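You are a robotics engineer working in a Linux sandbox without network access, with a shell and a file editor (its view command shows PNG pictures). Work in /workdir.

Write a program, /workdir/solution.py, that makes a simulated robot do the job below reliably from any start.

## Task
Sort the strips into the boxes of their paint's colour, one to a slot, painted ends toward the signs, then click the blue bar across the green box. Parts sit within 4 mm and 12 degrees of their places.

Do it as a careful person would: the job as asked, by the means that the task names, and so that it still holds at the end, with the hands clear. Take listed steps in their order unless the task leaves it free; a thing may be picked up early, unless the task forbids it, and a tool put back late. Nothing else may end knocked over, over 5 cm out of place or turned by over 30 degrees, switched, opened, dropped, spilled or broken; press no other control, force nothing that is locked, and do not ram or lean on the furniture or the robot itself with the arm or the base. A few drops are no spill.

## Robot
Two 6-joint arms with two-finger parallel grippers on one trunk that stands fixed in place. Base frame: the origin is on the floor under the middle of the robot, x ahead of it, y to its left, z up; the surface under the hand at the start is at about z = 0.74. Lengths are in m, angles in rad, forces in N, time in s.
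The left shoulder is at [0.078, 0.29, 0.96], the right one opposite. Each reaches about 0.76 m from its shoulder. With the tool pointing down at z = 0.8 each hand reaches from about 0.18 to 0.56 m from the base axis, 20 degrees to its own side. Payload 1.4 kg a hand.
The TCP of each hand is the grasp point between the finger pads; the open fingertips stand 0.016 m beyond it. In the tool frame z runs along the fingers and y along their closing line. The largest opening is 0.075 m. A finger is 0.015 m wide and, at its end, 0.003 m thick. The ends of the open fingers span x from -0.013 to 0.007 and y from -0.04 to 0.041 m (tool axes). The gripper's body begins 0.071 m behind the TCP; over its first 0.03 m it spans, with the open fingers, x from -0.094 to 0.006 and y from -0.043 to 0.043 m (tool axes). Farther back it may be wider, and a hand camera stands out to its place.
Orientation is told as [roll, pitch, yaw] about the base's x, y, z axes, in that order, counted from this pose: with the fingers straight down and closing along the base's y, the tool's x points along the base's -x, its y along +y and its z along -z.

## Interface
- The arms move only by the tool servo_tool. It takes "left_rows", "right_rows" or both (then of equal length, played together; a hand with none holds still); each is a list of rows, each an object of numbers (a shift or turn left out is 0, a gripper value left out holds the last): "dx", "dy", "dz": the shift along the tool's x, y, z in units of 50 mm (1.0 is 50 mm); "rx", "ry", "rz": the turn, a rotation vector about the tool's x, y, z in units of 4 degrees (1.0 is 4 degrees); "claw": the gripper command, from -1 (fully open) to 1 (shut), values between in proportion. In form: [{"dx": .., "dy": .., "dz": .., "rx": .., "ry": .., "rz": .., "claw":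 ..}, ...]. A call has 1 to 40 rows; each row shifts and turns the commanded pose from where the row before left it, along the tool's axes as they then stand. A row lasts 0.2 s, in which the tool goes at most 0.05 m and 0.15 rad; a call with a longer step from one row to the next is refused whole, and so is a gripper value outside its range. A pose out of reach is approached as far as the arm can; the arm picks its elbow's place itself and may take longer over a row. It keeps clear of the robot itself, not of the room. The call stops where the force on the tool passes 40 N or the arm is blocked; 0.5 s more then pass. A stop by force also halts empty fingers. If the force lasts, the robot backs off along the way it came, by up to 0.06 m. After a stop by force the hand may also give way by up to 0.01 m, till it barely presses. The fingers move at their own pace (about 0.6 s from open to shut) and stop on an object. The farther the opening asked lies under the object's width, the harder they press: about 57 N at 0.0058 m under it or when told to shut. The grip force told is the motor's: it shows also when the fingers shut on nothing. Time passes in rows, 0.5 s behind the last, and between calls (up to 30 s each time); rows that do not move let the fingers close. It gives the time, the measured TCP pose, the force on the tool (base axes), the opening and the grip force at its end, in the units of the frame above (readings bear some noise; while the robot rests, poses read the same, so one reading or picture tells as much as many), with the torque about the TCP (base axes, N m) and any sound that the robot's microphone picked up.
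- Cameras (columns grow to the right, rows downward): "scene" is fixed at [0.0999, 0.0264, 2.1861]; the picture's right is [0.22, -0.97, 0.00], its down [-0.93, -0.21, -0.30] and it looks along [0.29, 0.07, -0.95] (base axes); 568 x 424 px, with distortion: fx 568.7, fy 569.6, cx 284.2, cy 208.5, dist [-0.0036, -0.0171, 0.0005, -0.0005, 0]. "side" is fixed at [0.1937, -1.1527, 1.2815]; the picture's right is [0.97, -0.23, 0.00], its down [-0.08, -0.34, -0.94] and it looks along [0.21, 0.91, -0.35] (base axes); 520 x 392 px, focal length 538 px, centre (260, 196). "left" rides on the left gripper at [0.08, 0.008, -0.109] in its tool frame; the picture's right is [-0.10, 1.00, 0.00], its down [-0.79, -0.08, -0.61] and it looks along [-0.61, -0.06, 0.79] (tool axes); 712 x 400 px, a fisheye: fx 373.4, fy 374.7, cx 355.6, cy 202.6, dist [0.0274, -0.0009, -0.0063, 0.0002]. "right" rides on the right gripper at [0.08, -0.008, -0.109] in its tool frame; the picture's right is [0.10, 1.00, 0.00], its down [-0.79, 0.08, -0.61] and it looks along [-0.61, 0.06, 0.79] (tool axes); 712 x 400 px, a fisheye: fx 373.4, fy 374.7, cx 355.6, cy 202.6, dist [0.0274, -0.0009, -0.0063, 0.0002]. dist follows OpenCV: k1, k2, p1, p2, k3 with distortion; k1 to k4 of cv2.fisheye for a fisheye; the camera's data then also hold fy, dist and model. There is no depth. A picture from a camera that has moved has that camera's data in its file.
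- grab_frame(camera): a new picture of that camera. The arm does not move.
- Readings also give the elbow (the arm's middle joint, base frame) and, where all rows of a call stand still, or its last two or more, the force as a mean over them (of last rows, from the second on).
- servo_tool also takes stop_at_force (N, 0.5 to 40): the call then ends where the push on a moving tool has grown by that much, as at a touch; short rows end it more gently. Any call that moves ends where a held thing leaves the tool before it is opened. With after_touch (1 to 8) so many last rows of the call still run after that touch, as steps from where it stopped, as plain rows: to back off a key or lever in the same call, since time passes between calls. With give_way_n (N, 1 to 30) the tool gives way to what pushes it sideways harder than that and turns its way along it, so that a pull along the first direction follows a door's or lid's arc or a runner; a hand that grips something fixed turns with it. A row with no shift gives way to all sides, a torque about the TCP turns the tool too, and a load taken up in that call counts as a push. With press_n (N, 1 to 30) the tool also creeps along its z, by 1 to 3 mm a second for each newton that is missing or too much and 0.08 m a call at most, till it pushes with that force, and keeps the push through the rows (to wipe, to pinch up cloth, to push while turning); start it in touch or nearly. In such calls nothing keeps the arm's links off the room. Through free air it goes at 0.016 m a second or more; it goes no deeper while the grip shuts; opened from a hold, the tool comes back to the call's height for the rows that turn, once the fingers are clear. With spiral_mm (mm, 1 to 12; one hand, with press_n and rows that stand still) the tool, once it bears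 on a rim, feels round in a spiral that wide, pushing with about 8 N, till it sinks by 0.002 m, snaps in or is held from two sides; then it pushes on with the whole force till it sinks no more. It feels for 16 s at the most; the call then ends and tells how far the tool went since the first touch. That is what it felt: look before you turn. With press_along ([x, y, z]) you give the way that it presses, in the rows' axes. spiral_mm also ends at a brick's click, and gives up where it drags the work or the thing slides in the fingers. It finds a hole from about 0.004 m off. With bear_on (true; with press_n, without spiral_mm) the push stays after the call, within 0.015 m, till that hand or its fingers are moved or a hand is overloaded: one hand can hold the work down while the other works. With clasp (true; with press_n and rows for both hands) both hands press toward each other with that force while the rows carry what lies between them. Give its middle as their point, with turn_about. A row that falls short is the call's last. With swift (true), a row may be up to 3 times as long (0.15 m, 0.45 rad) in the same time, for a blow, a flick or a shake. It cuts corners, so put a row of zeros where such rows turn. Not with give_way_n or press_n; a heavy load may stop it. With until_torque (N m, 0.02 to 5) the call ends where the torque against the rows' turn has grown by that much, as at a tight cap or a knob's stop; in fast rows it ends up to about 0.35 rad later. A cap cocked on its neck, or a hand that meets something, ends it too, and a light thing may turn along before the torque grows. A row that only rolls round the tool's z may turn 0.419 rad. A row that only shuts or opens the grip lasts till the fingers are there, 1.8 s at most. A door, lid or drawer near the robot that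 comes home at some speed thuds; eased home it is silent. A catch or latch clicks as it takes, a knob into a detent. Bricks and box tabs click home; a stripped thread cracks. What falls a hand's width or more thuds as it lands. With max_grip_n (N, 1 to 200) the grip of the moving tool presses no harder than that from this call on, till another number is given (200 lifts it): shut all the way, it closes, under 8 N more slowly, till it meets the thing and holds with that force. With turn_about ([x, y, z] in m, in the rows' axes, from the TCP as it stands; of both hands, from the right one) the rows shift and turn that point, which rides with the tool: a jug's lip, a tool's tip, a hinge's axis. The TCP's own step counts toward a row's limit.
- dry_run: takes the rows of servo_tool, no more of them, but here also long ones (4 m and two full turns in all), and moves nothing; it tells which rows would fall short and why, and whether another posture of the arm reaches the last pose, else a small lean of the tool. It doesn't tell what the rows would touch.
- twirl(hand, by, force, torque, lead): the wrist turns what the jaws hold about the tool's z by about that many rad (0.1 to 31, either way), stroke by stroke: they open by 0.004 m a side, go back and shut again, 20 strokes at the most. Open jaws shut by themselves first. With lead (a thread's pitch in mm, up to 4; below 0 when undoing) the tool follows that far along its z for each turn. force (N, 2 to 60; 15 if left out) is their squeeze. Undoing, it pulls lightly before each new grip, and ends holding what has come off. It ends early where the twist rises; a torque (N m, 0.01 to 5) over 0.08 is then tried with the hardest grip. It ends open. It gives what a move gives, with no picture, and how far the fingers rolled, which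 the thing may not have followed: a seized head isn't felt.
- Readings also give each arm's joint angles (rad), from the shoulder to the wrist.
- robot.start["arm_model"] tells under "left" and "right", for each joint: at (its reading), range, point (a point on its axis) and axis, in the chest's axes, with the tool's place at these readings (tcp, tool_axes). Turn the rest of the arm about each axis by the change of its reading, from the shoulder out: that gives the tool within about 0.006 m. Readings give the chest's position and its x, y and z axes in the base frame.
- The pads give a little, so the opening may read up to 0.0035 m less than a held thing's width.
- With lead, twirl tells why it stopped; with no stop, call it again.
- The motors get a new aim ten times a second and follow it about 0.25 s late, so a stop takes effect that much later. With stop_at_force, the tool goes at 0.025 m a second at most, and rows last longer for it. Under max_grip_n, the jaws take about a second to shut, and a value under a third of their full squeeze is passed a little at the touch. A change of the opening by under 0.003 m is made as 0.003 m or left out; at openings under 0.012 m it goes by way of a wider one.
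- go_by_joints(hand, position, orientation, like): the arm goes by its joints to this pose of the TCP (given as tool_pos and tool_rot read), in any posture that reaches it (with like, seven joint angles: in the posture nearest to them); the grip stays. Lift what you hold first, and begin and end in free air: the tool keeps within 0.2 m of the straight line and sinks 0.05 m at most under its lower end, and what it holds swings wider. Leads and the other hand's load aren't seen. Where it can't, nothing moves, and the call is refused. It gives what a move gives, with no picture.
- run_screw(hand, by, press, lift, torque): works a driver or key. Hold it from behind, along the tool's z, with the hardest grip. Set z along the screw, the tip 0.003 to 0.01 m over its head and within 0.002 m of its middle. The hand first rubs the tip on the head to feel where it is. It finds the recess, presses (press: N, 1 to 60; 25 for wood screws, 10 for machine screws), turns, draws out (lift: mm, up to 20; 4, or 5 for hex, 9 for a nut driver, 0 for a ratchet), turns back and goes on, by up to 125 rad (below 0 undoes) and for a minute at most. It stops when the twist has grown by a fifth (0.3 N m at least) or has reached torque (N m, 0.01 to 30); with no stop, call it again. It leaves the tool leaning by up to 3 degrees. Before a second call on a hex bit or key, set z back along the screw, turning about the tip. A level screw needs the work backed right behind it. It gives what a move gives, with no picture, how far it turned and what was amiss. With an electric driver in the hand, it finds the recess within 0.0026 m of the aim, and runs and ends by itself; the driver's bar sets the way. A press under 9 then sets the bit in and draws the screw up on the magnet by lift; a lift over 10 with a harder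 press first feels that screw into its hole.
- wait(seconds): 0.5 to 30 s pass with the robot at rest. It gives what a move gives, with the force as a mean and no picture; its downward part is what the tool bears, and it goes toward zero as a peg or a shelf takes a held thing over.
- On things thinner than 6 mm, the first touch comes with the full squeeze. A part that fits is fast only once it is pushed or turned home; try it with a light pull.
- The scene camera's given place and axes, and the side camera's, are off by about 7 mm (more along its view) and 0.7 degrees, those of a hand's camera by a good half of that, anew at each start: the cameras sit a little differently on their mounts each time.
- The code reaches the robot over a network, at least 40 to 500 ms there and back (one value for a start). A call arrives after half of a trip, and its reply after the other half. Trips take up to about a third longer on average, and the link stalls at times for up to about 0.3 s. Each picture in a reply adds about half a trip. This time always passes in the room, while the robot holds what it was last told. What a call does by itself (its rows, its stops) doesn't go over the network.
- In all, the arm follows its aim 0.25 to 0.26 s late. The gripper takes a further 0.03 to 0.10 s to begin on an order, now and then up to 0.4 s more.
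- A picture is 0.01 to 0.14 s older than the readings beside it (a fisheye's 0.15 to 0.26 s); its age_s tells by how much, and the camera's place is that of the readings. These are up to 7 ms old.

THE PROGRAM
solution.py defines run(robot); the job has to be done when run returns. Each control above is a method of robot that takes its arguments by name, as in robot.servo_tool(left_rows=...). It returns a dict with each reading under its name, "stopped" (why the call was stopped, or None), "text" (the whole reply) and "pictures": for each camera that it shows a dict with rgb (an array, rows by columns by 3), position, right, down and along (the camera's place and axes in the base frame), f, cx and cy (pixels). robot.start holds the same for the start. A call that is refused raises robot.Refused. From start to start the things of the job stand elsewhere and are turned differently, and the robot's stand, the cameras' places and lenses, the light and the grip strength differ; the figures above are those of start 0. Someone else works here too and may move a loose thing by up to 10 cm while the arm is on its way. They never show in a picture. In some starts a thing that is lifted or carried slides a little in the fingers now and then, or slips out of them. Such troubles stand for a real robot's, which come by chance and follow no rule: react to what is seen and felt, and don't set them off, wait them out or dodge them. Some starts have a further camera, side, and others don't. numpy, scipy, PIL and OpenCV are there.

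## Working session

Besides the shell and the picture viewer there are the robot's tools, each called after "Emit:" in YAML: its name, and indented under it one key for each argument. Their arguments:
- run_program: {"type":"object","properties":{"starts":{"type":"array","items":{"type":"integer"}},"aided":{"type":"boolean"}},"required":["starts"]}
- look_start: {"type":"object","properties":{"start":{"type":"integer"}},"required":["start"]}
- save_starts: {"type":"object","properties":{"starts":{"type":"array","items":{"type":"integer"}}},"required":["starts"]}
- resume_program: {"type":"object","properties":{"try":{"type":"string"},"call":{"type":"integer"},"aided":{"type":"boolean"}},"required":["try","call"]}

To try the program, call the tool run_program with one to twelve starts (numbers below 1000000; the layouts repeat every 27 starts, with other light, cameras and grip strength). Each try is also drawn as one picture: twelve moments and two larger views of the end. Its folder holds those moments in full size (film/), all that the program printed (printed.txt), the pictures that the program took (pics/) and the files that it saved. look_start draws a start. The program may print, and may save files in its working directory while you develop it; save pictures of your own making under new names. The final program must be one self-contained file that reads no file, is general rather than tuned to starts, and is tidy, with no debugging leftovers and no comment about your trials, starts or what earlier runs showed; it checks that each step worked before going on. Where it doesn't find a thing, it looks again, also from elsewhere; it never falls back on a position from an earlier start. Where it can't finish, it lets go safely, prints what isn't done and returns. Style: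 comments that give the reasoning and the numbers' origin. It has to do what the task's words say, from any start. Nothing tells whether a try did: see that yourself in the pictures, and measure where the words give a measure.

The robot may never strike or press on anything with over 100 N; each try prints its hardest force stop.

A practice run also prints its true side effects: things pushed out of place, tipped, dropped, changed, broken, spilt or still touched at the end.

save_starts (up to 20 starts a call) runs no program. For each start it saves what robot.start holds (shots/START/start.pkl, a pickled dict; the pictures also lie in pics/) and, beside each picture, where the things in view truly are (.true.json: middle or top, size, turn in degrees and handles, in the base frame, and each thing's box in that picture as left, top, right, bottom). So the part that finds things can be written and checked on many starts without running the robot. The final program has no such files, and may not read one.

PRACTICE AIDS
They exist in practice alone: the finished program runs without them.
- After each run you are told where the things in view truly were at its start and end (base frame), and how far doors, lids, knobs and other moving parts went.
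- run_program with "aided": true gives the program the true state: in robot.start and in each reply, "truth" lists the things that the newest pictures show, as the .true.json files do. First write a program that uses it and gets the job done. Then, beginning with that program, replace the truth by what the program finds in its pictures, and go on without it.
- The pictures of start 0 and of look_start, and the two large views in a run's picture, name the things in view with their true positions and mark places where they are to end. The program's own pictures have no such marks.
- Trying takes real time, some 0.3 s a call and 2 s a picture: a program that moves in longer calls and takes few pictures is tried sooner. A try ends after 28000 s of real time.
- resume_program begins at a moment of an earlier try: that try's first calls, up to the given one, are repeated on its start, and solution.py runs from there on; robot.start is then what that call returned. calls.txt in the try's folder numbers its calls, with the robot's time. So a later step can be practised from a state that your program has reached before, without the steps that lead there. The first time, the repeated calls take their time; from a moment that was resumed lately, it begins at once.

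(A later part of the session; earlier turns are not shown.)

```bash
cd /workdir; cat src/a_geo.py src/c_shapes.py
```

```text
"""Sort the strips into their boxes, then click the blue bar across the green box.

The arm's readings are off by millimetres and degrees, and a slot leaves 2 mm of play.  So every
fine move is steered by the hand's own camera: the edges of a known shape (fingers, rack, boxes,
strip, bar) are fitted to the picture, which gives that thing's pose relative to the fingers.

Poses are 4 x 4 matrices in metres.  Shapes are given in millimetres, as measured in hand-camera
pictures.  A strip's and the bar's x runs along them, z is up.
"""
from contextlib import suppress
from copy import copy
from functools import partial
from itertools import product

import cv2
import numpy as np
from scipy.ndimage import gaussian_filter1d
from scipy.optimize import least_squares
from scipy.spatial.transform import Rotation

MM = 0.001
DEG = np.pi / 180
TABLE = 0.74


# ---------------------------------------------------------------------------------- geometry

def pose(rotation=np.eye(3), position=(0, 0, 0)):
    result = np.eye(4)
    result[:3, :3], result[:3, 3] = rotation, position
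    return result


def shift(x=0.0, y=0.0, z=0.0):
    return pose(position=(x, y, z))


def turn(roll=0.0, pitch=0.0, yaw=0.0):
    return pose(Rotation.from_euler("xyz", [roll, pitch, yaw]).as_matrix())


def raised(frame, height):
    return shift(z=height) @ frame


def inverse(frame):
    return pose(frame[:3, :3].T, -frame[:3, :3].T @ frame[:3, 3])


def carry(frame, points):
    return np.asarray(points) @ frame[:3, :3].T + frame[:3, 3]


def from_step(step):
    """A pose from six numbers: a shift and a rotation vector."""
    return pose(Rotation.from_rotvec(step[3:]).as_matrix(), step[:3])


def to_step(frame):
    return np.r_[frame[:3, 3], Rotation.from_matrix(frame[:3, :3]).as_rotvec()]


def heading(frame):
    return np.arctan2(frame[1, 0], frame[0, 0])


def levelled(frame):
    return shift(*frame[:3, 3]) @ turn(yaw=heading(frame))


def between(start, end, length, angle):
    """Poses on the straight way from start (left out) to end, in steps of at most this size."""
    step = to_step(inverse(start) @ end)
    count = int(max(np.linalg.norm(step[:3]) / length, np.linalg.norm(step[3:]) / angle)) + 1
    return [start @ from_step(step * (i + 1) / count) for i in range(count)]


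# ---------------------------------------------------------------------------------- kinematics

DOWN = pose(np.diag([-1.0, 1.0, -1.0]))  # the tool with its fingers straight down
# Link lengths and joint ranges from robot.start["arm_model"].  The joints are counted here as:
# swing, shoulder, elbow (0 is straight), wrist pitch, wrist side and wrist roll.
SHOULDER = np.array([0.06, 0.30, 0.96])
SHOULDER_OUT, UPPER_ARM, FOREARM, WRIST = 0.020, 0.264, 0.2523, 0.0737
WRIST_TO_TCP = np.array([0.0434, 0.0, 0.1665])
# The ranges are cut by 0.04 rad, and the elbow stays bent by 0.2 rad, which costs 3 mm of reach.
LOWEST = np.array([-2.5, -1.49, 0.20, -1.25, -1.49, -2.02])
HIGHEST = np.array([2.5, 2.02, 2.77, 1.73, 1.49, 2.02])


def joints_for(tool, side, least_bend=0.0):
    """The joint angles for a tool pose, and the reach to spare (negative if out of reach)."""
    along = tool[:3, 2]
    wrist = carry(tool, -WRIST_TO_TCP) - SHOULDER * [1, side, 1]
    swing = np.arctan2(wrist[1], wrist[0])
    outward = np.array([np.cos(swing), np.sin(swing), 0])
    across = np.array([-outward[1], outward[0], 0])
    pitch = np.arctan2(-along @ outward, -along[2])
    out = wrist @ outward + WRIST * np.sin(pitch) - SHOULDER_OUT
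    up = wrist[2] + WRIST * np.cos(pitch)
    span = np.hypot(out, up)
    elbow = np.arccos(np.clip((span ** 2 - UPPER_ARM ** 2 - FOREARM ** 2)
                              / (2 * UPPER_ARM * FOREARM), -1, np.cos(least_bend)))
    shoulder = np.arctan2(out, up) - np.arctan2(FOREARM * np.sin(elbow),
                                                UPPER_ARM + FOREARM * np.cos(elbow))
    ahead = np.cross(along, across)
    roll = np.arctan2(-ahead @ tool[:3, 1], -ahead @ tool[:3, 0])
    angles = [swing, shoulder, elbow, np.pi + pitch - shoulder - elbow,
              np.arcsin(np.clip(along @ across, -1, 1)), roll]
    return np.array(angles), UPPER_ARM + FOREARM - span


def tool_for(angles, side):
    swing, shoulder, elbow, wrist, lean, roll = angles
    pitch = shoulder + elbow + wrist - np.pi
    links = np.array([UPPER_ARM, FOREARM, -WRIST])
    slopes = [shoulder, shoulder + elbow, pitch]
    return (shift(*SHOULDER * [1, side, 1]) @ turn(yaw=swing)
            @ shift(SHOULDER_OUT + links @ np.sin(slopes), 0, links @ np.cos(slopes))
            @ turn(lean, pitch) @ turn(yaw=roll) @ DOWN @ shift(*WRIST_TO_TCP))


def tilted(tilt, roll=0.0):
    """The tool with its fingers leaning ahead by tilt, and rolled about the line ahead."""
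    return turn(roll=roll) @ turn(pitch=-tilt) @ DOWN


# ---------------------------------------------------------------------------------- the things

HALF_STRIP, STRIP_HEIGHT, BORDER = 86, 12, 41  # the paint begins at the border
PITCH, COMB = 22, 56  # from slot to slot, and from the middle to each of the two combs
RACK_SLOTS = (3.5 - np.arange(8)) * PITCH
RACK_SEAT = 26  # height of a strip's middle in a rack
BOXES = {"yellow": (163, 4), "green": (0, 8), "red": (-163, 4)}  # y of the middle, slots
BOX_SLOTS = {colour: y + ((count - 1) / 2 - np.arange(count)) * PITCH
             for colour, (y, count) in BOXES.items()}
BOX_FOOT = 5.5  # the boxes' frame lies this far above the table, in their mounting plate
BOX_SEAT, RIM, NOTCH, SIGN = 21, 35, 27.3, 60
BOX_PATCHES = [(colour, 90, y - 11 * count - 10, y + 11 * count + 10)
               for colour, (y, count) in BOXES.items()]
RACK_PATCHES = [("brown", 80, -90, 90)]
HALF_BAR, BAR_SIDE, BEAM = 102.2, 11, 8  # the beam's half length, width and height
BAR_MIDDLE, BAR_SEAT = 16, 36.3  # height of the beam's middle on its legs, and in the notches
BAR_ENDS = np.array([[-HALF_BAR, 0, 0], [HALF_BAR, 0, 0]]) * MM
BAR_PATCHES = [("blue", 101, -10, 10)]
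# What the hand has to keep clear of, as blocks between two corners.
BOX_BULK = np.array([[(-104, -221, -99), (104, 221, 2)], [(-91, -218, -99), (91, 218, RIM)]]
                    + [[(90, y - 43, -99), (93, y + 43, SIGN)] for y, _ in BOXES.values()]) * MM
RACK_BULK = np.array([[(-95, -93, -99), (60, 93, 9)], [(-87, -92, -99), (87, 92, 32)]]) * MM
BODY_BULK = np.array([[(-200, -500, 0), (175, 500, 860)]]) * MM  # as dry_run tells it

# Corners of the finger at +y, counted from its inner face: the tip's edge, the inner face's back
# and front edges, the outer outline, and points that close its shadow in the picture.
FINGER = np.array([[5.6, 0, 16.5], [6.0, 2.1, 16.6], [-6.1, -0.4, 12.7], [-42.6, 1.6, -29.6],
                   [7.0, -0.3, 9.0], [7.8, 3.4, -57.9], [7.2, 3.0, 13.2], [7.4, 7.5, -12.7],
                   [7.6, 25.0, -55.0], [7.8, 24.8, -64.1], [7, 25, -90], [7, 0, -90],
                   [-50, 0, -60], [-2, 0, 17]])
TIP = FINGER[0] * MM  # the lowest corner of a finger that leans ahead
# Balls (x, y, z, radius) that enclose the fingers when they are 35 mm apart, the gripper's body,
# the wrist and the camera.  Measured in side-camera pictures.
HAND = np.array([(x, side * y, z, radius) for side in (1, -1) for x, y, z, radius in (
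    (4, 17.5, 13, 3), (3, 18, 2, 5), (2, 19, -10, 6), (1, 21, -20, 7), (0, 24.5, -31, 8),
    (0, 29, -42, 8), (0, 33, -55, 9), (-20, 21, -20, 7), (-35, 25, -35, 8), (-22, 33, -55, 9),
    (-45, 33, -55, 9), (-65, 34, -62, 10), (-85, 34, -62, 10), (0, 35, -78, 9), (-45, 35, -78, 9),
    (-86, 35, -78, 9))] + [(-43, 0, -120, 30), (45, 0, -118, 12), (88, 0, -120, 22)]) * MM


def clearance(frame, bulk, points):
    """How far each point lies outside a thing's blocks."""
    points = carry(inverse(frame), points)[..., None, :]
    outside = np.maximum(bulk[:, 0] - points, points - bulk[:, 1])
    return (np.linalg.norm(outside.clip(0), axis=-1) + outside.max(-1).clip(None, 0)).min(-1)


def finger_corners(opening):
    return [(FINGER + [0, opening / MM / 2, 0]) * [1, side, 1] for side in (1, -1)]


def finger_shape(opening):
    shape = Shape()
    for corner in finger_corners(opening):
        for start, end, weight, spacing in ((0, 1, 3, 0.5), (2, 3, 1, 2), (4, 5, 0.3, 2),
                                            (6, 7, 1, 1), (7, 8, 1, 1), (8, 9, 0.5, 1)):
            shape.edge(corner[start], corner[end], weight=weight, spacing=spacing)
    return shape


def finger_shadow(view, tool, opening):
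    """The pixels that the fingers and the gripper's rail cover."""
    mask = np.zeros(view.blind.shape, np.uint8)
    for corners in finger_corners(opening):
        pixels = view.pixels(tool, corners * MM).round().astype(np.int32)
        for part in ([0, 1, 2, 3, 4, 5, 6, 7, 13], [3, 5, 7, 8, 9, 10, 11, 12]):
            cv2.fillConvexPoly(mask, cv2.convexHull(pixels[part]), 1)
    mask[int(view.pixels(tool, [7 * MM, 0, -60 * MM])[1]):] = 1
    return cv2.dilate(mask, np.ones((7, 7))) > 0


def add_combs(shape, slots, y0, y1, foot, top, mouth):
    for x in (-COMB, COMB):
        shape.block(x - 4, x + 4, y0, y1, 0, top - 4)
        shape.edge((x - 4, y0, foot), (x - 4, y1, foot), (-1, 0, 0), weight=0.4)
        for start, end in zip(np.r_[slots + mouth, y0], np.r_[y1, slots - mouth]):
            shape.face(x - 4, x + 4, start, end, top, "xX")
            shape.face(x - 4, x + 4, start, end, top, "yY", spacing=3)


def add_strip(shape, y, z):
    """A strip on edge.  Only its top shows well: the sides mirror what is around them."""
    top = z + STRIP_HEIGHT / 2
    shape.face(-HALF_STRIP, HALF_STRIP, y - 1.1, y + 1.1, top, "yY")
    shape.block(-HALF_STRIP, HALF_STRIP, y - 1.1, y + 1.1, top - STRIP_HEIGHT, top)


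def strip_shape(ends=False):
    """One strip; if asked, with its ends and the border of its paint, which lies toward +x."""
    shape = Shape()
    add_strip(shape, 0, 0)
    if ends:
        shape.face(-HALF_STRIP, HALF_STRIP, -1.1, 1.1, 6, "xX", weight=3, spacing=0.5)
        shape.edge((BORDER, -1.1, 6), (BORDER, 1.1, 6), weight=3, spacing=0.5)
    return shape


def near_end(view, strip, within=4.5):
    """How far along the strip its bare end shows from where it should, and how plainly.

    The end face mirrors its surroundings, but the top is always whiter than it.  The face's lower
    edge lies 7 mm away in the picture; only on the dark table may the search reach that far.
    """
    offsets = np.arange(-within, within, 0.1)
    points = np.stack(np.broadcast_arrays(offsets - HALF_STRIP, [[-0.4], [0], [0.4]], 6), -1)
    white = sample(view.image, view.pixels(strip, points * MM)).mean(0).min(1)
    rise = gaussian_filter1d(np.log(white + 30), 3, order=1) * 10
    return offsets[np.argmax(rise)] * MM, rise.max()


def bar_shape():
    shape = Shape()
    shape.face(-HALF_BAR, HALF_BAR, -BAR_SIDE, BAR_SIDE, BEAM, "yY")
    shape.face(-HALF_BAR, HALF_BAR, -BAR_SIDE, BAR_SIDE, BEAM, "xX", spacing=1.5)
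    shape.face(-HALF_BAR, HALF_BAR, -BAR_SIDE, BAR_SIDE, -BEAM, "yY", lighter=0, weight=0.5)
    shape.face(-HALF_BAR, HALF_BAR, -BAR_SIDE, BAR_SIDE, -BAR_MIDDLE, "xX", lighter=0, spacing=2)
    shape.block(-HALF_BAR, HALF_BAR, -BAR_SIDE, BAR_SIDE, -BEAM, BEAM)
    for x in (-HALF_BAR, HALF_BAR):
        shape.block(*sorted((x, x * 0.97)), -BAR_SIDE, BAR_SIDE, -BAR_MIDDLE, BEAM)
        for y in (-BAR_SIDE, BAR_SIDE):
            shape.edge((x, y, -BAR_MIDDLE), (x, y, BEAM), spacing=3)
    return shape


def rack_shape(filled):
    shape = Shape()
    shape.face(-94.7, 60, -92.2, 92.2, 8.6, "xyY", lighter=0)
    add_combs(shape, RACK_SLOTS, -91, 91, 8.6, 29.3, 3.45)
    for y in filled:
        add_strip(shape, y, RACK_SEAT)
    return shape


def paint_seen(view, rack):
    """For each slot, colour and end (far, near): how many points of that paint show."""
    colours = view.colours()
    points = np.array([[[(end * x, y, RACK_SEAT + 6) for x in range(48, 82, 3)]
                        for end in (1, -1)] for y in RACK_SLOTS]).reshape(16, -1, 3) * MM
    pixels, shown = view.pixels(rack, points), view.shows(rack, points)
    return np.stack([(sample(colours[colour], pixels) * shown).sum(1).reshape(8, 2)
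                     for colour in BOXES], 1)


def paint_named(votes):
    """A slot's colour, and whether its painted end points ahead."""
    colour, end = np.unravel_index(np.argmax(votes), votes.shape)
    return list(BOXES)[colour], end == 0


def boxes_shape(filled=()):
    shape = Shape()
    inner, outer = 88, 90.4
    for colour, (y, count) in BOXES.items():
        near, far = 11 * count + 7, 11 * count + 10.2
        shape.face(-outer, outer, y - far, y + far, RIM, "xX")
        shape.face(-inner, inner, y - near, y + near, RIM, "xX", lighter=-1)
        walls = [(-inner, inner, RIM)]
        if colour == "green":
            walls = [(-inner, -12, RIM), (-10.5, 10.5, NOTCH), (12, inner, RIM)]
        for x0, x1, top in walls:
            for y0, y1 in ((y - far, y - near), (y + near, y + far)):
                shape.face(x0, x1, y0, y1, top, "yY")
                shape.block(x0, x1, y0, y1, 0, top)
        for x0, x1, top in ((-outer, -inner, RIM), (inner, outer, RIM), (-outer, outer, 4.4)):
            shape.block(x0, x1, y - far, y + far, 0, top)
        shape.face(-outer, outer, y - far, y + far, 2, lighter=0, weight=0.5)
        shape.face(-inner, inner, y - near, y + near, 4.4, weight=0.3)
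        add_combs(shape, BOX_SLOTS[colour], y - near, y + near, 4.4, 24, 3.15)
        sign = [(outer, y + side * 42.25, z) for side, z in ((1, RIM), (1, SIGN), (-1, SIGN),
                                                             (-1, RIM))]
        for start, end in zip(sign, sign[1:]):
            shape.edge(start, end, weight=0.3)
        shape.block(outer, outer + 2, y - 42.25, y + 42.25, RIM, SIGN)
    shape.face(-104, 104, -220.8, 220.8, 2, weight=0.5)
    for y in filled:
        add_strip(shape, y, BOX_SEAT)
    return shape
```

```bash
cd /workdir; cat src/d_arm.py
```

```text
# ---------------------------------------------------------------------------------- the arms

# In rad, to either side: how far a link trails its motor's reading (the gears' play), and how far
# the aim has to lead before the link follows (that play and the friction's dead band).
PLAY = np.array([2.4, 1.4, 0.9, 1.1, 1.3, 0.7]) / 1000
LEAD = PLAY + np.array([1.2, 4.5, 4.0, 8.0, 8.5, 8.5]) / 1000
WIDE_OPEN = 75 * MM
CLEAR = TABLE + 78 * MM  # 12 mm above the signs


class Trouble(Exception):
    """A step did not work out."""


class Moved(Trouble):
    """A thing is not where it was last seen."""


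class Dropped(Trouble):
    """The hand has lost what it held."""


class Arm:
    """One arm and its camera.  Poses given to it and by it are true ones, not readings."""

    def __init__(self, robot, name):
        self.robot, self.name = robot, name
        self.side = 1 if name == "left" else -1
        self.offsets = np.zeros(6)  # true joint angles less the read ones
        self.droop = np.zeros(6)  # how far the joints rest short of their aim, friction apart
        self.lead = np.zeros(6)
        self.angles = np.zeros(6)
        self.snapped = False  # whether a snap has been heard since this was last cleared
        self.read(robot.start)
        self.aim = self.reading
        self.mount = inverse(self.reading) @ View(robot.start["pictures"][name]).camera
        self.held = None  # the pose of what it holds, in the tool's frame

    def listen(self, reply):
        self.snapped |= any(sound in str(reply.get("heard")) for sound in ("snap", "click"))
        return reply

    def read(self, reply):
        self.reply = reply
        self.reading = (shift(*reply[self.name + "_tool_pos"])
                        @ turn(*reply[self.name + "_tool_rot"]) @ DOWN)
        motors = joints_for(self.reading, self.side)[0]
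        self.angles = np.clip(self.angles, motors - PLAY, motors + PLAY)
        self.opening = reply[self.name + "_opening"]
        self.force = np.array(reply[self.name + "_force"])

    @property
    def tool(self):
        return tool_for(self.angles + self.offsets, self.side)

    def angles_for(self, tool):
        return joints_for(tool, self.side, LOWEST[2] + self.offsets[2] + 0.01)[0] - self.offsets

    def ease(self, tool):
        """How far the pose lies within the joints' ranges, in rad; 1 mm of reach counts 0.01."""
        angles, spare = joints_for(tool, self.side)
        angles = angles - self.offsets
        return min(10 * (spare - 8 * MM), *(angles - LOWEST), *(HIGHEST - angles))

    def look(self):
        picture = self.listen(self.robot.grab_frame(camera=self.name))["pictures"][self.name]
        view = View(picture, self.tool @ self.mount)
        view.blind = finger_shadow(view, self.tool, self.opening)
        return view

    def find_mount(self, view):
        """The camera sits a little askew on the hand: the open fingers in its picture tell how."""
        view.blind[:] = False
        fingers, share = fit(view, finger_shape(self.opening), self.tool, spread(4, 0.4))
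        note('mount', self.name, share, to_step(inverse(self.tool) @ fingers) * 1000)
        if share < 0.7:
            return False
        self.mount = inverse(fingers) @ view.camera
        view.camera = self.tool @ self.mount
        view.blind = finger_shadow(view, self.tool, self.opening)
        return True

    def play(self, aims, opening=None, **options):
        """Send a run of joint aims, and check that the robot went through with them."""
        rows, last = [], self.aim
        for angles in aims:
            # Kept within the ranges, so that the robot's aim stays the one reckoned here.
            aim = tool_for(np.clip(angles, LOWEST, HIGHEST), self.side)
            for goal in between(last, aim, 0.048, 0.14):
                step = to_step(inverse(last) @ goal) / np.repeat([0.05, 4 * DEG], 3)
                rows.append(dict(zip(("dx", "dy", "dz", "rx", "ry", "rz"), step.tolist())))
                last = goal
        if opening is not None:
            rows[0]["claw"] = float(1 - 2 * opening / WIDE_OPEN)
        self.aim = last
        for first in range(0, len(rows), 40):
            reply = self.robot.servo_tool(**{self.name + "_rows": rows[first:first + 40]},
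                                          **options)
            self.read(self.listen(reply))
            stopped = reply["stopped"] or "out of reach" in reply["text"]
            if stopped:
                self.aim, self.lead, self.droop = self.reading, np.zeros(6), np.zeros(6)
            # Shut on a strip the fingers read 1 mm, on nothing 0.
            if self.held is not None and self.opening < 0.5 * MM:
                self.held = None
                raise Dropped(f"the {self.name} hand is empty")
            if stopped:
                raise Trouble(f"the {self.name} arm was stopped")

    def follow(self, path, opening=None, rest=2, free=True):
        """Go through these poses, one a row, with the aim leading by the friction."""
        aims, angles = [], self.angles
        for tool in path:
            wanted = np.clip(self.angles_for(tool), LOWEST, HIGHEST)
            self.lead = np.clip(self.lead + 4 * (wanted - angles), -LEAD, LEAD)
            angles = wanted
            aims.append(angles + self.lead + self.droop)
        self.play(aims + aims[-1:] * rest, opening)
        if free and rest:
            self.droop = np.clip(self.droop + 0.35 * (angles - self.angles), -0.03, 0.03)

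    def move(self, *tools, speed=0.2, before=(), **options):
        """Go straight to each pose in turn, at this speed in m/s."""
        path = [self.tool, *before]
        for goal in tools:
            # The arm follows 0.25 s late: a row's pause lets it reach each corner.
            path += between(path[-1], goal, speed / 5, min(0.12, 0.8 * speed)) + [goal]
        self.follow(path[1:-1], **options)

    def lowest(self, tool):
        """The height of the lowest point of the hand and of what it holds."""
        low = (carry(tool, HAND[:, :3])[:, 2] - HAND[:, 3]).min()
        if self.held is None:
            return low
        return min(low, carry(tool @ self.held, BAR_ENDS)[:, 2].min() - BAR_MIDDLE * MM)

    def travel(self, goal, **options):
        """A long way.  It is made joint by joint, so that the wrist turns the way round that its
        range allows.  That tilts the hand, so each pose is raised to keep clear of the signs."""
        def clear(tool):
            return raised(tool, max(0, CLEAR - self.lowest(tool)))

        start, end = clear(self.tool), clear(goal)
        first, last = self.angles_for(start), self.angles_for(end)
        count = int(max(*abs(last - first) / 0.1, np.linalg.norm((end - start)[:3, 3]) / 0.035)) + 1
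        way = [clear(tool_for(angles + self.offsets, self.side))
               for angles in np.linspace(first, last, count + 1)]
        self.move(goal, before=between(self.tool, start, 0.03, 0.1) + way + way[-1:], **options)

    def press(self, force, depth=14 * MM, way=(0, 0, -1), step=1.5 * MM):
        """Push the aim on in small steps until the hand is borne with this force, or a snap
        sounds.  Says whether one of them came."""
        start = self.tool
        for gone in np.arange(step, depth, step):
            goal = shift(*np.multiply(way, gone)) @ start
            self.follow([goal], rest=1, free=False)
            note('press', (goal[2, 3] - self.tool[2, 3]) * 1000, self.tool[:3, 3] * 1000, self.force)
            if self.force[2] > force or self.snapped:
                return True
        return False

    def relax(self):
        """Stop pushing: aim at where the arm is."""
        self.lead = np.zeros(6)
        self.play([self.angles + self.droop] * 2)

    def grip(self, opening, rest=2):
        rows = 4 if abs(opening - self.opening) > 20 * MM else rest
        self.play([joints_for(self.aim, self.side)[0]] * rows, opening)

    def rise(self, speed=0.2):
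        """Go straight up, clear of the signs."""
        if self.lowest(self.tool) < CLEAR - 5 * MM:
            self.move(raised(self.tool, CLEAR - self.lowest(self.tool)), speed=speed, rest=0)

    def miss(self, goal, points, frame=np.eye(4)):
        """How far points of the tool lie from where they would at goal, along the frame's axes."""
        return (carry(self.tool, points) - carry(goal, points)) @ frame[:3, :3]

    def settle(self, goal, points, within, frame=np.eye(4)):
        """Move until the points are this near their goals.  Stick and slip take a few tries."""
        for _ in range(6):
            if (abs(self.miss(goal, points, frame)) <= within).all():
                break
            self.move(goal, speed=0.04, rest=1)
```

```bash
cd /workdir; cat src/e_job.py
```

```text
# ---------------------------------------------------------------------------------- the table

LEAST_TILT = 20 * DEG  # from here on the camera sees both combs
MOST_TILT = 39 * DEG  # the camera then hangs 20 mm above the fingertips
HALF_TURN = turn(yaw=np.pi)
COMBS = np.array([[-COMB, 0, 0], [COMB, 0, 0]]) * MM


def hold(back, depth, tilt, roll=0.0):
    """The tool in a long thing's frame: the fingertips are so far before and below its middle."""
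    return turn(roll) @ shift(-back, 0, -depth) @ tilted(tilt) @ shift(*-TIP)


def withdrawn(thing, grip, by):
    """The tool drawn back from its grip, across the thing and along the fingers' faces."""
    way = np.cross([1, 0, 0], grip[:3, 1])
    return thing @ shift(*by * way * np.sign(way[2])) @ grip


class Table:
    """What stands where, and the moves that strips and bar have in common."""

    def __init__(self, robot):
        self.robot = robot
        self.arms = [Arm(robot, "left"), Arm(robot, "right")]
        self.working = None
        self.sightings = []  # (arm, joint angles, pose seen from the tool, whether of the boxes)
        self.boxes = {}  # the boxes' pose as each arm last saw it
        self.rack = {}  # the pose of each arm's rack
        self.waiting = {}  # for each arm: y of a rack slot -> (colour, painted end points ahead)
        self.placed = {}  # y of a box slot -> colour

    def park(self, arm):
        arm.rise()
        arm.travel(shift(0.25, 0.46 * arm.side, 0.98) @ tilted(0), opening=WIDE_OPEN, rest=1)

    def use(self, arm):
        """One arm works at a time, the other waits at its side."""
        if self.working not in (None, arm):
            self.park(self.working)
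        self.working = arm

    def back_off(self):
        """After a step that went wrong: straight up, slowly."""
        if self.working is not None:
            with suppress(Trouble):
                self.working.rise(speed=0.06)

    # ------------------------------------------------------------------------------ finding

    def overviews(self, arm):
        """Pictures of the table: from the scene camera, then from the hand held high."""
        self.use(None)
        yield View(self.robot.grab_frame(camera="scene")["pictures"]["scene"])
        self.use(arm)
        for x, y, yaw in ((0.38, 0.25, 0.2), (0.38, 0.15, -0.4), (0.46, 0.3, 0.0)):
            arm.travel(shift(x, y * arm.side, 1.02) @ turn(yaw=yaw * arm.side) @ tilted(0.45))
            yield arm.look()

    def look_from(self, arm, frame, back, aside, height, yaw=0.0):
        """Look at a thing from this place in its frame, or the nearest one in reach."""
        self.use(arm)
        for nearer, tilt in product(np.arange(0, 0.4, 0.01), (20, 25, 30, 35)):
            tool = (frame @ shift(0, aside, height) @ turn(yaw=yaw) @ shift(-back - nearer)
                    @ tilted(tilt * DEG))
            if arm.ease(tool) > 0.12:
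                arm.rise()
                arm.travel(tool, opening=WIDE_OPEN)
                return arm.look()
        raise Trouble("a thing lies out of sight")

    def survey(self):
        for arm in self.arms:
            self.park(arm)
        for arm in self.arms[::-1]:
            self.find_boxes(arm)
            self.find_rack(arm)
        colours = [colour for rack in self.waiting.values() for colour, _ in rack.values()]
        if any(colours.count(colour) > count for colour, (_, count) in BOXES.items()):
            raise Trouble("there are more strips of one colour than slots")

    def find_boxes(self, arm):
        for overview in self.overviews(arm):
            boxes, score = spot(overview, BOX_PATCHES, 25, np.arange(-12, 13, 3) * DEG, (0.2, 0.9, -0.5, 0.5))
            boxes = self.boxes[arm] = raised(boxes, BOX_FOOT * MM)
            note('boxes', boxes[:2, 3] * 1000, score)
            if score < 0.15:
                continue
            # The dark fingers show best against the boxes.
            view = self.look_from(arm, boxes, 0.07, 0.02 * arm.side, 0.11, -0.5 * arm.side)
            if not arm.find_mount(view):
                continue
            first, first_share = search(view, boxes_shape(), boxes)
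            sighting = (arm, arm.angles, inverse(arm.tool) @ first, True)
            second, share = search(self.look_from(arm, boxes, 0.06, 0.15 * arm.side, 0.09), boxes_shape(), first)
            note('boxes seen', first_share, share)
            if min(first_share, share) > 0.7:
                self.sightings += [sighting, (arm, arm.angles, inverse(arm.tool) @ second, True)]
                return self.calibrate()
        raise Trouble("the boxes are not found")

    def find_rack(self, arm):
        """Find the rack on the arm's side and, the first time, read its strips' paint."""
        shape = rack_shape(self.waiting.get(arm, RACK_SLOTS))
        area = (0.2, 0.8, *sorted([self.boxes[arm][1, 3] + 0.1 * arm.side, 0.8 * arm.side]))
        for overview in self.overviews(arm):
            rack, score = spot(overview, RACK_PATCHES, 15, np.arange(-45, 45, 3) * DEG, area)
            rack = rack @ shift(15 * MM)  # the brown base reaches farther back than ahead
            note('rack', rack[:2, 3] * 1000, heading(rack) / DEG, score)
            if score < 0.1:
                continue
            sightings, paint = [], 0
            for aside, height in ((0, 0.14), (-0.022, 0.10), (0.022, 0.10), (0, 0.10)):
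                view = self.look_from(arm, rack, 0.05, aside, height)
                rack, share = search(view, shape, rack)
                note('rack seen', share)
                # A fit that is one slot off finds up to 0.85 of the edges.
                if share > 0.88:
                    sightings.append((arm, arm.angles, inverse(arm.tool) @ rack, False))
                    paint = paint + paint_seen(view, rack)
            if len(sightings) < 2:
                continue
            if arm not in self.waiting:
                second, first = np.sort(paint.reshape(8, 6))[:, -2:].T
                note(first, second)
                if (first < 3 * second + 4).any():
                    continue
                self.waiting[arm] = {y: paint_named(votes) for y, votes in zip(RACK_SLOTS, paint)}
                note(''.join(c[0].upper() if a else c[0] for c, a in self.waiting[arm].values()))
            self.sightings += sightings
            return self.calibrate()
        raise Trouble(f"the {arm.name} rack is not found")

    def calibrate(self):
        """Find the joint offsets with which the boxes keep one place and all things lie level."""
        boxes = next(iter(self.boxes.values()))
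        boxes = shift(*boxes[:2, 3], TABLE + BOX_FOOT * MM) @ turn(yaw=heading(boxes))

        def misses(values):
            fixed = boxes @ shift(*values[12:14]) @ turn(yaw=values[14])
            parts = [values[:12] / 0.04, values[12:] / 0.02]
            for arm, angles, relative, is_boxes in self.sightings:
                offsets = values[:12].reshape(2, 6)[self.arms.index(arm)]
                seen = tool_for(angles + offsets, arm.side) @ relative
                if is_boxes:
                    parts.append(to_step(inverse(fixed) @ seen) / spread(1.5, 0.25))
                else:
                    parts.append([(seen[2, 3] - TABLE) / MM, *seen[:2, 2] / (0.25 * DEG)])
            return np.concatenate(parts)

        result = least_squares(misses, np.zeros(15), loss="soft_l1")
        note('joints', result.x * 1000, np.sqrt(np.mean(result.fun ** 2)))
        for arm, offsets in zip(self.arms, result.x[:12].reshape(2, 6)):
            arm.offsets = offsets
        for arm, angles, relative, is_boxes in self.sightings:
            seen = tool_for(angles + arm.offsets, arm.side) @ relative
            (self.boxes if is_boxes else self.rack)[arm] = seen

    def see_boxes(self, arm, view):
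        """A right fit finds 0.8 of the edges or more, a wrong one under 0.45."""
        for doubt in (spread(4, 0.8), spread(8, 1.5)):
            boxes, share = fit(view, boxes_shape(self.placed), self.boxes[arm], doubt)
            note('boxes', share, to_step(inverse(self.boxes[arm]) @ boxes) * 1000)
            if share > 0.6:
                self.boxes[arm] = boxes
                return boxes
        raise Trouble("the boxes are not seen")

    # ------------------------------------------------------------------------------ handling

    def room(self, arm, points):
        """How far each point lies from the boxes, the racks and the robot's body."""
        things = [(self.boxes[arm], BOX_BULK), (np.eye(4), BODY_BULK),
                  *((rack, RACK_BULK) for rack in self.rack.values())]
        return np.min([clearance(frame, bulk, points) for frame, bulk in things], 0)

    def hand_room(self, arm, tool):
        """The hand's clearance; of the table, only the camera has to keep clear."""
        balls = carry(tool, HAND[:, :3])
        return min(*(self.room(arm, balls) - HAND[:, 3]), balls[-1, 2] - HAND[-1, 3] - TABLE)

    def reach_for(self, arm, thing, grip, see, opening, hover):
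        """Bring the open fingers round a thing, after lining them up just above it.

        see(view, guess) finds the thing's pose.  Returns that pose and the last view.
        """
        self.use(arm)
        arm.rise()
        arm.travel(raised(withdrawn(thing, grip, hover), 20 * MM), opening=opening, rest=0)
        for height, slack in ((hover, [8, 2.5, 8]), (0, [3, 1.3, 2])):
            for _ in range(4):
                goal = withdrawn(thing, grip, height)
                if arm.ease(goal) < -0.045:
                    raise Moved("a thing lies out of reach")
                arm.move(goal, speed=0.05)
                view = arm.look()
                thing = see(view, thing)
                along = thing @ turn(roll=np.arcsin(grip[2, 1]))
                miss = abs(arm.miss(withdrawn(thing, grip, height), [TIP, TIP - [0.04, 0, 0]], along))
                note('at', height * 1000, miss.ravel() * 1000)
                if (miss < np.multiply(slack, MM)).all():
                    break
            else:
                if miss[:, 1].max() > 4 * MM:
                    raise Trouble("the fingers do not line up")
        return thing, view

    def free_place(self, arm, taker, grip, height):
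        """A pose on the bare table before the boxes where arm can put down what it holds, and
        taker can take it with this grip."""
        line = np.linspace([-0.1, 0, 0], [0.1, 0, 0], 9)
        boxes, best = self.boxes[arm], (None, 0)
        for x, y, yaw in product(np.arange(-0.26, -0.13, 0.02), np.arange(-0.3, 0.31, 0.03),
                                 np.arange(0, 360, 15) * DEG):
            place = shift(boxes[0, 3] + x, boxes[1, 3] + y, TABLE + height) @ turn(yaw=yaw)
            points = carry(place, line)
            # The table reaches 0.33 m before the boxes' middle.  1 mm of room counts as 0.012 rad.
            room = min(*self.room(arm, points), *(points[:, 0] - boxes[0, 3] + 0.34))
            merit = 12 * (room - 0.025)
            for mover, tool in ((arm, place @ inverse(arm.held)), (taker, place @ grip)):
                if merit > best[1]:
                    merit = min(merit, mover.ease(tool), mover.ease(raised(tool, 0.08)),
                                20 * (self.hand_room(arm, tool) - 0.008))
            if merit > best[1]:
                best = (place, merit)
        if best[0] is None:
            raise Trouble("there is no free place on the table")
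        note('free place', best[0][:2, 3] * 1000, heading(best[0]) / DEG, best[1])
        return best[0]

    def put_down(self, arm, place):
        """Set what the arm holds on the table, and say where it stands."""
        tool, width = place @ inverse(arm.held), arm.opening
        arm.travel(raised(tool, 25 * MM), rest=0)
        arm.move(raised(tool, 4 * MM), speed=0.05, rest=1)
        if not arm.press(10, 24 * MM):  # this also swings a slanting thing flat
            raise Trouble("the table is not felt")
        arm.relax()
        stands, grip = arm.tool @ arm.held, inverse(arm.held)
        note('stands', to_step(inverse(place) @ stands) * 1000, arm.force)
        arm.held = None
        # Fingers that are 2 mm away on each side keep a wobbling strip from tipping over.
        arm.grip(width + 5 * MM)
        arm.grip(max(24 * MM, width + 10 * MM))
        arm.move(withdrawn(stands, grip, 25 * MM), speed=0.05, rest=0)
        return raised(levelled(stands), place[2, 3] - stands[2, 3])
```

```bash
cd /workdir; cat src/f_strips.py
```

```text
# ---------------------------------------------------------------------------------- the strips

GRIP_OPENING = 14 * MM  # in a comb the neighbours stand 21 mm away, and a finger is 7 mm thick


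def strip_grip(tilt):
    """The fingertips reach to 1 mm above the strip's lower edge, between its middle and the near
    comb: from there the camera has the near end in view."""
    return hold(32 * MM, 5 * MM, tilt)


class Strips:
    def __init__(self, table):
        self.table = table

    def sort(self):
        """In the order of the instruction board.  Strips that face the wrong way come last in each
        rack: they get the inner slots, where the other arm may be the better one."""
        waiting = self.table.waiting
        for colour, arm, ahead in product(BOXES, self.table.arms, (True, False)):
            for slot in [y for y, paint in waiting[arm].items() if paint == (colour, ahead)]:
                self.sort_one(arm, slot)

    def sort_one(self, arm, rack_slot):
        table = self.table
        colour, ahead = table.waiting[arm][rack_slot]
        slot = max((y for y in BOX_SLOTS[colour] if y not in table.placed), key=lambda y: y * arm.side)
        tilts = {other: least_tilt(other, table.boxes[other] @ shift(0, slot * MM, (RIM + 12) * MM))
                 for other in table.arms}
        # Passing a strip over is worth 14 degrees of tilt, unless it has to be put down anyway.
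        placer = min(tilts, key=lambda other: tilts[other] + (other is not arm) * (14 if ahead else 1) * DEG)
        if tilts[placer] > MOST_TILT:
            raise Trouble(f"a {colour} slot is out of reach")
        note('=====', arm.name, colour, ahead, slot, placer.name, tilts[placer] / DEG)
        ready = ahead and placer is arm
        self.pick(arm, rack_slot, tilts[placer] if ready else LEAST_TILT)
        for _ in range(5):
            try:
                if not ready:
                    self.regrasp(arm, placer, strip_grip(tilts[placer]))
                self.place(placer, slot)
                table.placed[slot] = colour
                return
            except Trouble as trouble:
                note('TROUBLE', repr(trouble))
                arm, ready = table.working, False
                if arm.held is None:
                    raise
                table.back_off()
        raise Trouble(f"a {colour} strip does not go into its slot")

    def pick(self, arm, slot, tilt):
        """Take a strip out of the arm's rack."""
        table = self.table
        paint = table.waiting[arm][slot]
        in_rack = shift(0, slot * MM, RACK_SEAT * MM)
        facing = np.eye(4) if paint[1] else HALF_TURN

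        def see(view, _):
            shape = rack_shape(table.waiting[arm])
            rack, share = best_in_row(view, shape, fit(view, shape, table.rack[arm], spread(4, 0.8)))
            note('rack', share, to_step(inverse(table.rack[arm]) @ rack) * 1000)
            moved = np.linalg.norm((rack - table.rack[arm])[:3, 3]) > 8 * MM
            if share < (0.88 if moved else 0.6):
                raise Moved("the rack is not where it was")
            table.rack[arm] = rack
            return rack @ in_rack

        for _ in range(4):
            strip = table.rack[arm] @ in_rack
            grip = strip_grip(min(max(tilt, least_tilt(arm, strip)), MOST_TILT))
            try:
                strip, view = table.reach_for(arm, strip, grip, see, GRIP_OPENING, 20 * MM)
                self.take(arm, strip @ facing, view)
                break
            except Trouble as trouble:
                note('TROUBLE', repr(trouble))
                arm.grip(GRIP_OPENING)
                table.find_rack(arm)
        else:
            raise Trouble(f"a {paint[0]} strip cannot be taken from its rack")
        del table.waiting[arm][slot]

    def take(self, arm, strip, view):
        """Shut the fingers on the strip that this view shows between them."""
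        offset, plainness = near_end(view, strip)
        note('end', offset * 1000, plainness)
        if plainness > 0.18 and (inverse(strip) @ arm.tool)[0, 3] < 0:
            strip = strip @ shift(offset)
        arm.held = inverse(arm.tool) @ strip
        arm.grip(0)

    def lift(self, arm):
        arm.move(raised(arm.tool, 15 * MM), speed=0.05, rest=0)

    def regrasp(self, arm, taker, grip):
        """Stand the strip on the table and take it anew: this turns it round, passes it to the
        other arm, or mends a grip that has slid."""
        table, shape = self.table, strip_shape(ends=True)
        self.lift(arm)
        first = table.put_down(arm, table.free_place(arm, taker, grip, STRIP_HEIGHT / 2 * MM))

        def see(view, guess):
            strip, share = best_of(fit(view, shape, guess @ shift(y=aside * MM), spread([7, 4, 1], [0.1, 1, 2]))
                                   for aside in (0, -9, 9))
            note('standing', share, to_step(inverse(first) @ strip) * 1000)
            if share < 0.7:
                raise Moved("the strip does not stand where it was put")
            return strip

        strip, _ = table.reach_for(taker, first, raised(grip, 4 * MM), see, 30 * MM, 18 * MM)
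        # Seen from above, a lone strip's height is uncertain.  Fingertips on the table settle it,
        # and its near end then tells where it stands lengthwise.
        if not taker.press(4):
            raise Trouble("the table is not felt")
        view = taker.look()
        for _ in range(3):
            strip = strip @ shift(z=carry(inverse(strip) @ taker.tool, TIP)[2] + STRIP_HEIGHT / 2 * MM)
            strip = strip @ shift(near_end(view, strip, 14)[0])
            strip, share = refine(view, shape, strip, strip, spread([1, 2, 0.05], [0.1, 1, 1]))
            note('touched', share, to_step(inverse(first) @ strip) * 1000)
        self.take(taker, strip, view)

    def see_held(self, arm, view):
        """Correct the held strip's pose: it twists a little as the pads take it.

        The camera looks along the strip, so it can't tell a slide from a swing between the pads.
        Both move the near end in the picture, though.
        """
        guess = arm.tool @ arm.held
        strip, share = fit(view, strip_shape(), guess, spread([0.01, 1, 0.01], [0.01, 0.01, 0.8]))
        offset, plainness = near_end(view, strip)
        note('held', share, to_step(inverse(guess) @ strip)[[1, 5]] * 1000, offset * 1000, plainness)
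        if share < 0.4 or (abs(offset) > 1.3 * MM and plainness > 0.18):
            raise Trouble("the strip has moved in the fingers")
        arm.held = inverse(arm.tool) @ strip

    def place(self, arm, slot):
        """Put the held strip into a slot.

        The box is only 4 mm longer than the strip.  So the near end, which the camera sees, dips
        in first, well clear of its wall; then the strip draws back to that wall, which leaves the
        same room for the far end.
        """
        table = self.table

        def at(x, height, slope=3.5 * DEG):
            """The tool with the lower corner of the strip's near end at this height."""
            corner = shift(-HALF_STRIP * MM, 0, -STRIP_HEIGHT / 2 * MM)
            return (table.boxes[arm] @ shift((x - HALF_STRIP) * MM, slot * MM, height * MM)
                    @ turn(pitch=-slope) @ inverse(corner) @ inverse(arm.held))

        def look():
            view = arm.look()
            table.see_boxes(arm, view)
            self.see_held(arm, view)

        def miss(*where):
            return arm.miss(at(*where), carry(arm.held, COMBS), table.boxes[arm])

        self.lift(arm)
        arm.travel(at(-25, 72), rest=0)
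        arm.move(at(-4, RIM + 10), speed=0.07)
        for _ in range(3):
            look()
            arm.move(at(2.3, RIM + 4), speed=0.04)
            arm.settle(at(2.3, RIM + 4), carry(arm.held, COMBS), np.array([1.2, 2, 2]) * MM)
            arm.move(at(2.3, RIM - 4), at(-1.5, RIM - 6), speed=0.025, free=False)
            for _ in range(6):
                look()
                off = miss(-1.5, RIM - 6)
                note('steer', off.ravel() * 1000, arm.force)
                if (abs(off[:, 1]) < 1 * MM).all() and off[0, 0] < 1.2 * MM:
                    break
                arm.move(at(-1.5, RIM - 6), speed=0.03, free=arm.force[2] < 3)
            arm.move(at(-1.5, RIM - 14), at(-1, BOX_SEAT - 6.5, 0), speed=0.02, free=False)
            table.see_boxes(arm, arm.look())
            off = miss(-1, BOX_SEAT - 6, 0)
            note('seat', off.ravel() * 1000, arm.force)
            if off[0, 2] < 3 * MM:
                return self.release(arm, slot)
            arm.move(raised(arm.tool, 10 * MM), at(0, RIM + 8), speed=0.04)
        raise Trouble("the strip does not go in")

    def release(self, arm, slot):
        """Let go and look from aside; a strip that is not down in both combs is taken again."""
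        arm.relax()
        tool, held, arm.held = arm.tool, arm.held, None
        arm.grip(GRIP_OPENING - 2 * MM)
        arm.move(raised(tool, 25 * MM), speed=0.05, rest=0)
        arm.move(shift(0, 0.04 * arm.side, 50 * MM) @ tool, speed=0.1)
        view = arm.look()
        seat = self.table.see_boxes(arm, view) @ shift(0, slot * MM, BOX_SEAT * MM)
        share = Crossings(view, strip_shape(), seat, 3).share(1.5)
        note('seated', share)
        if share < 0.75:
            arm.move(raised(tool, 30 * MM), tool, speed=0.04, free=False)
            arm.held = held
            arm.grip(0)
            raise Trouble("the strip is not seated")


def least_tilt(arm, strip):
    """Leaning the fingers ahead lengthens the arm's reach."""
    for tilt in np.arange(LEAST_TILT, MOST_TILT, 2 * DEG):
        if arm.ease(strip @ strip_grip(tilt)) > 0:
            return tilt
    return np.inf
```

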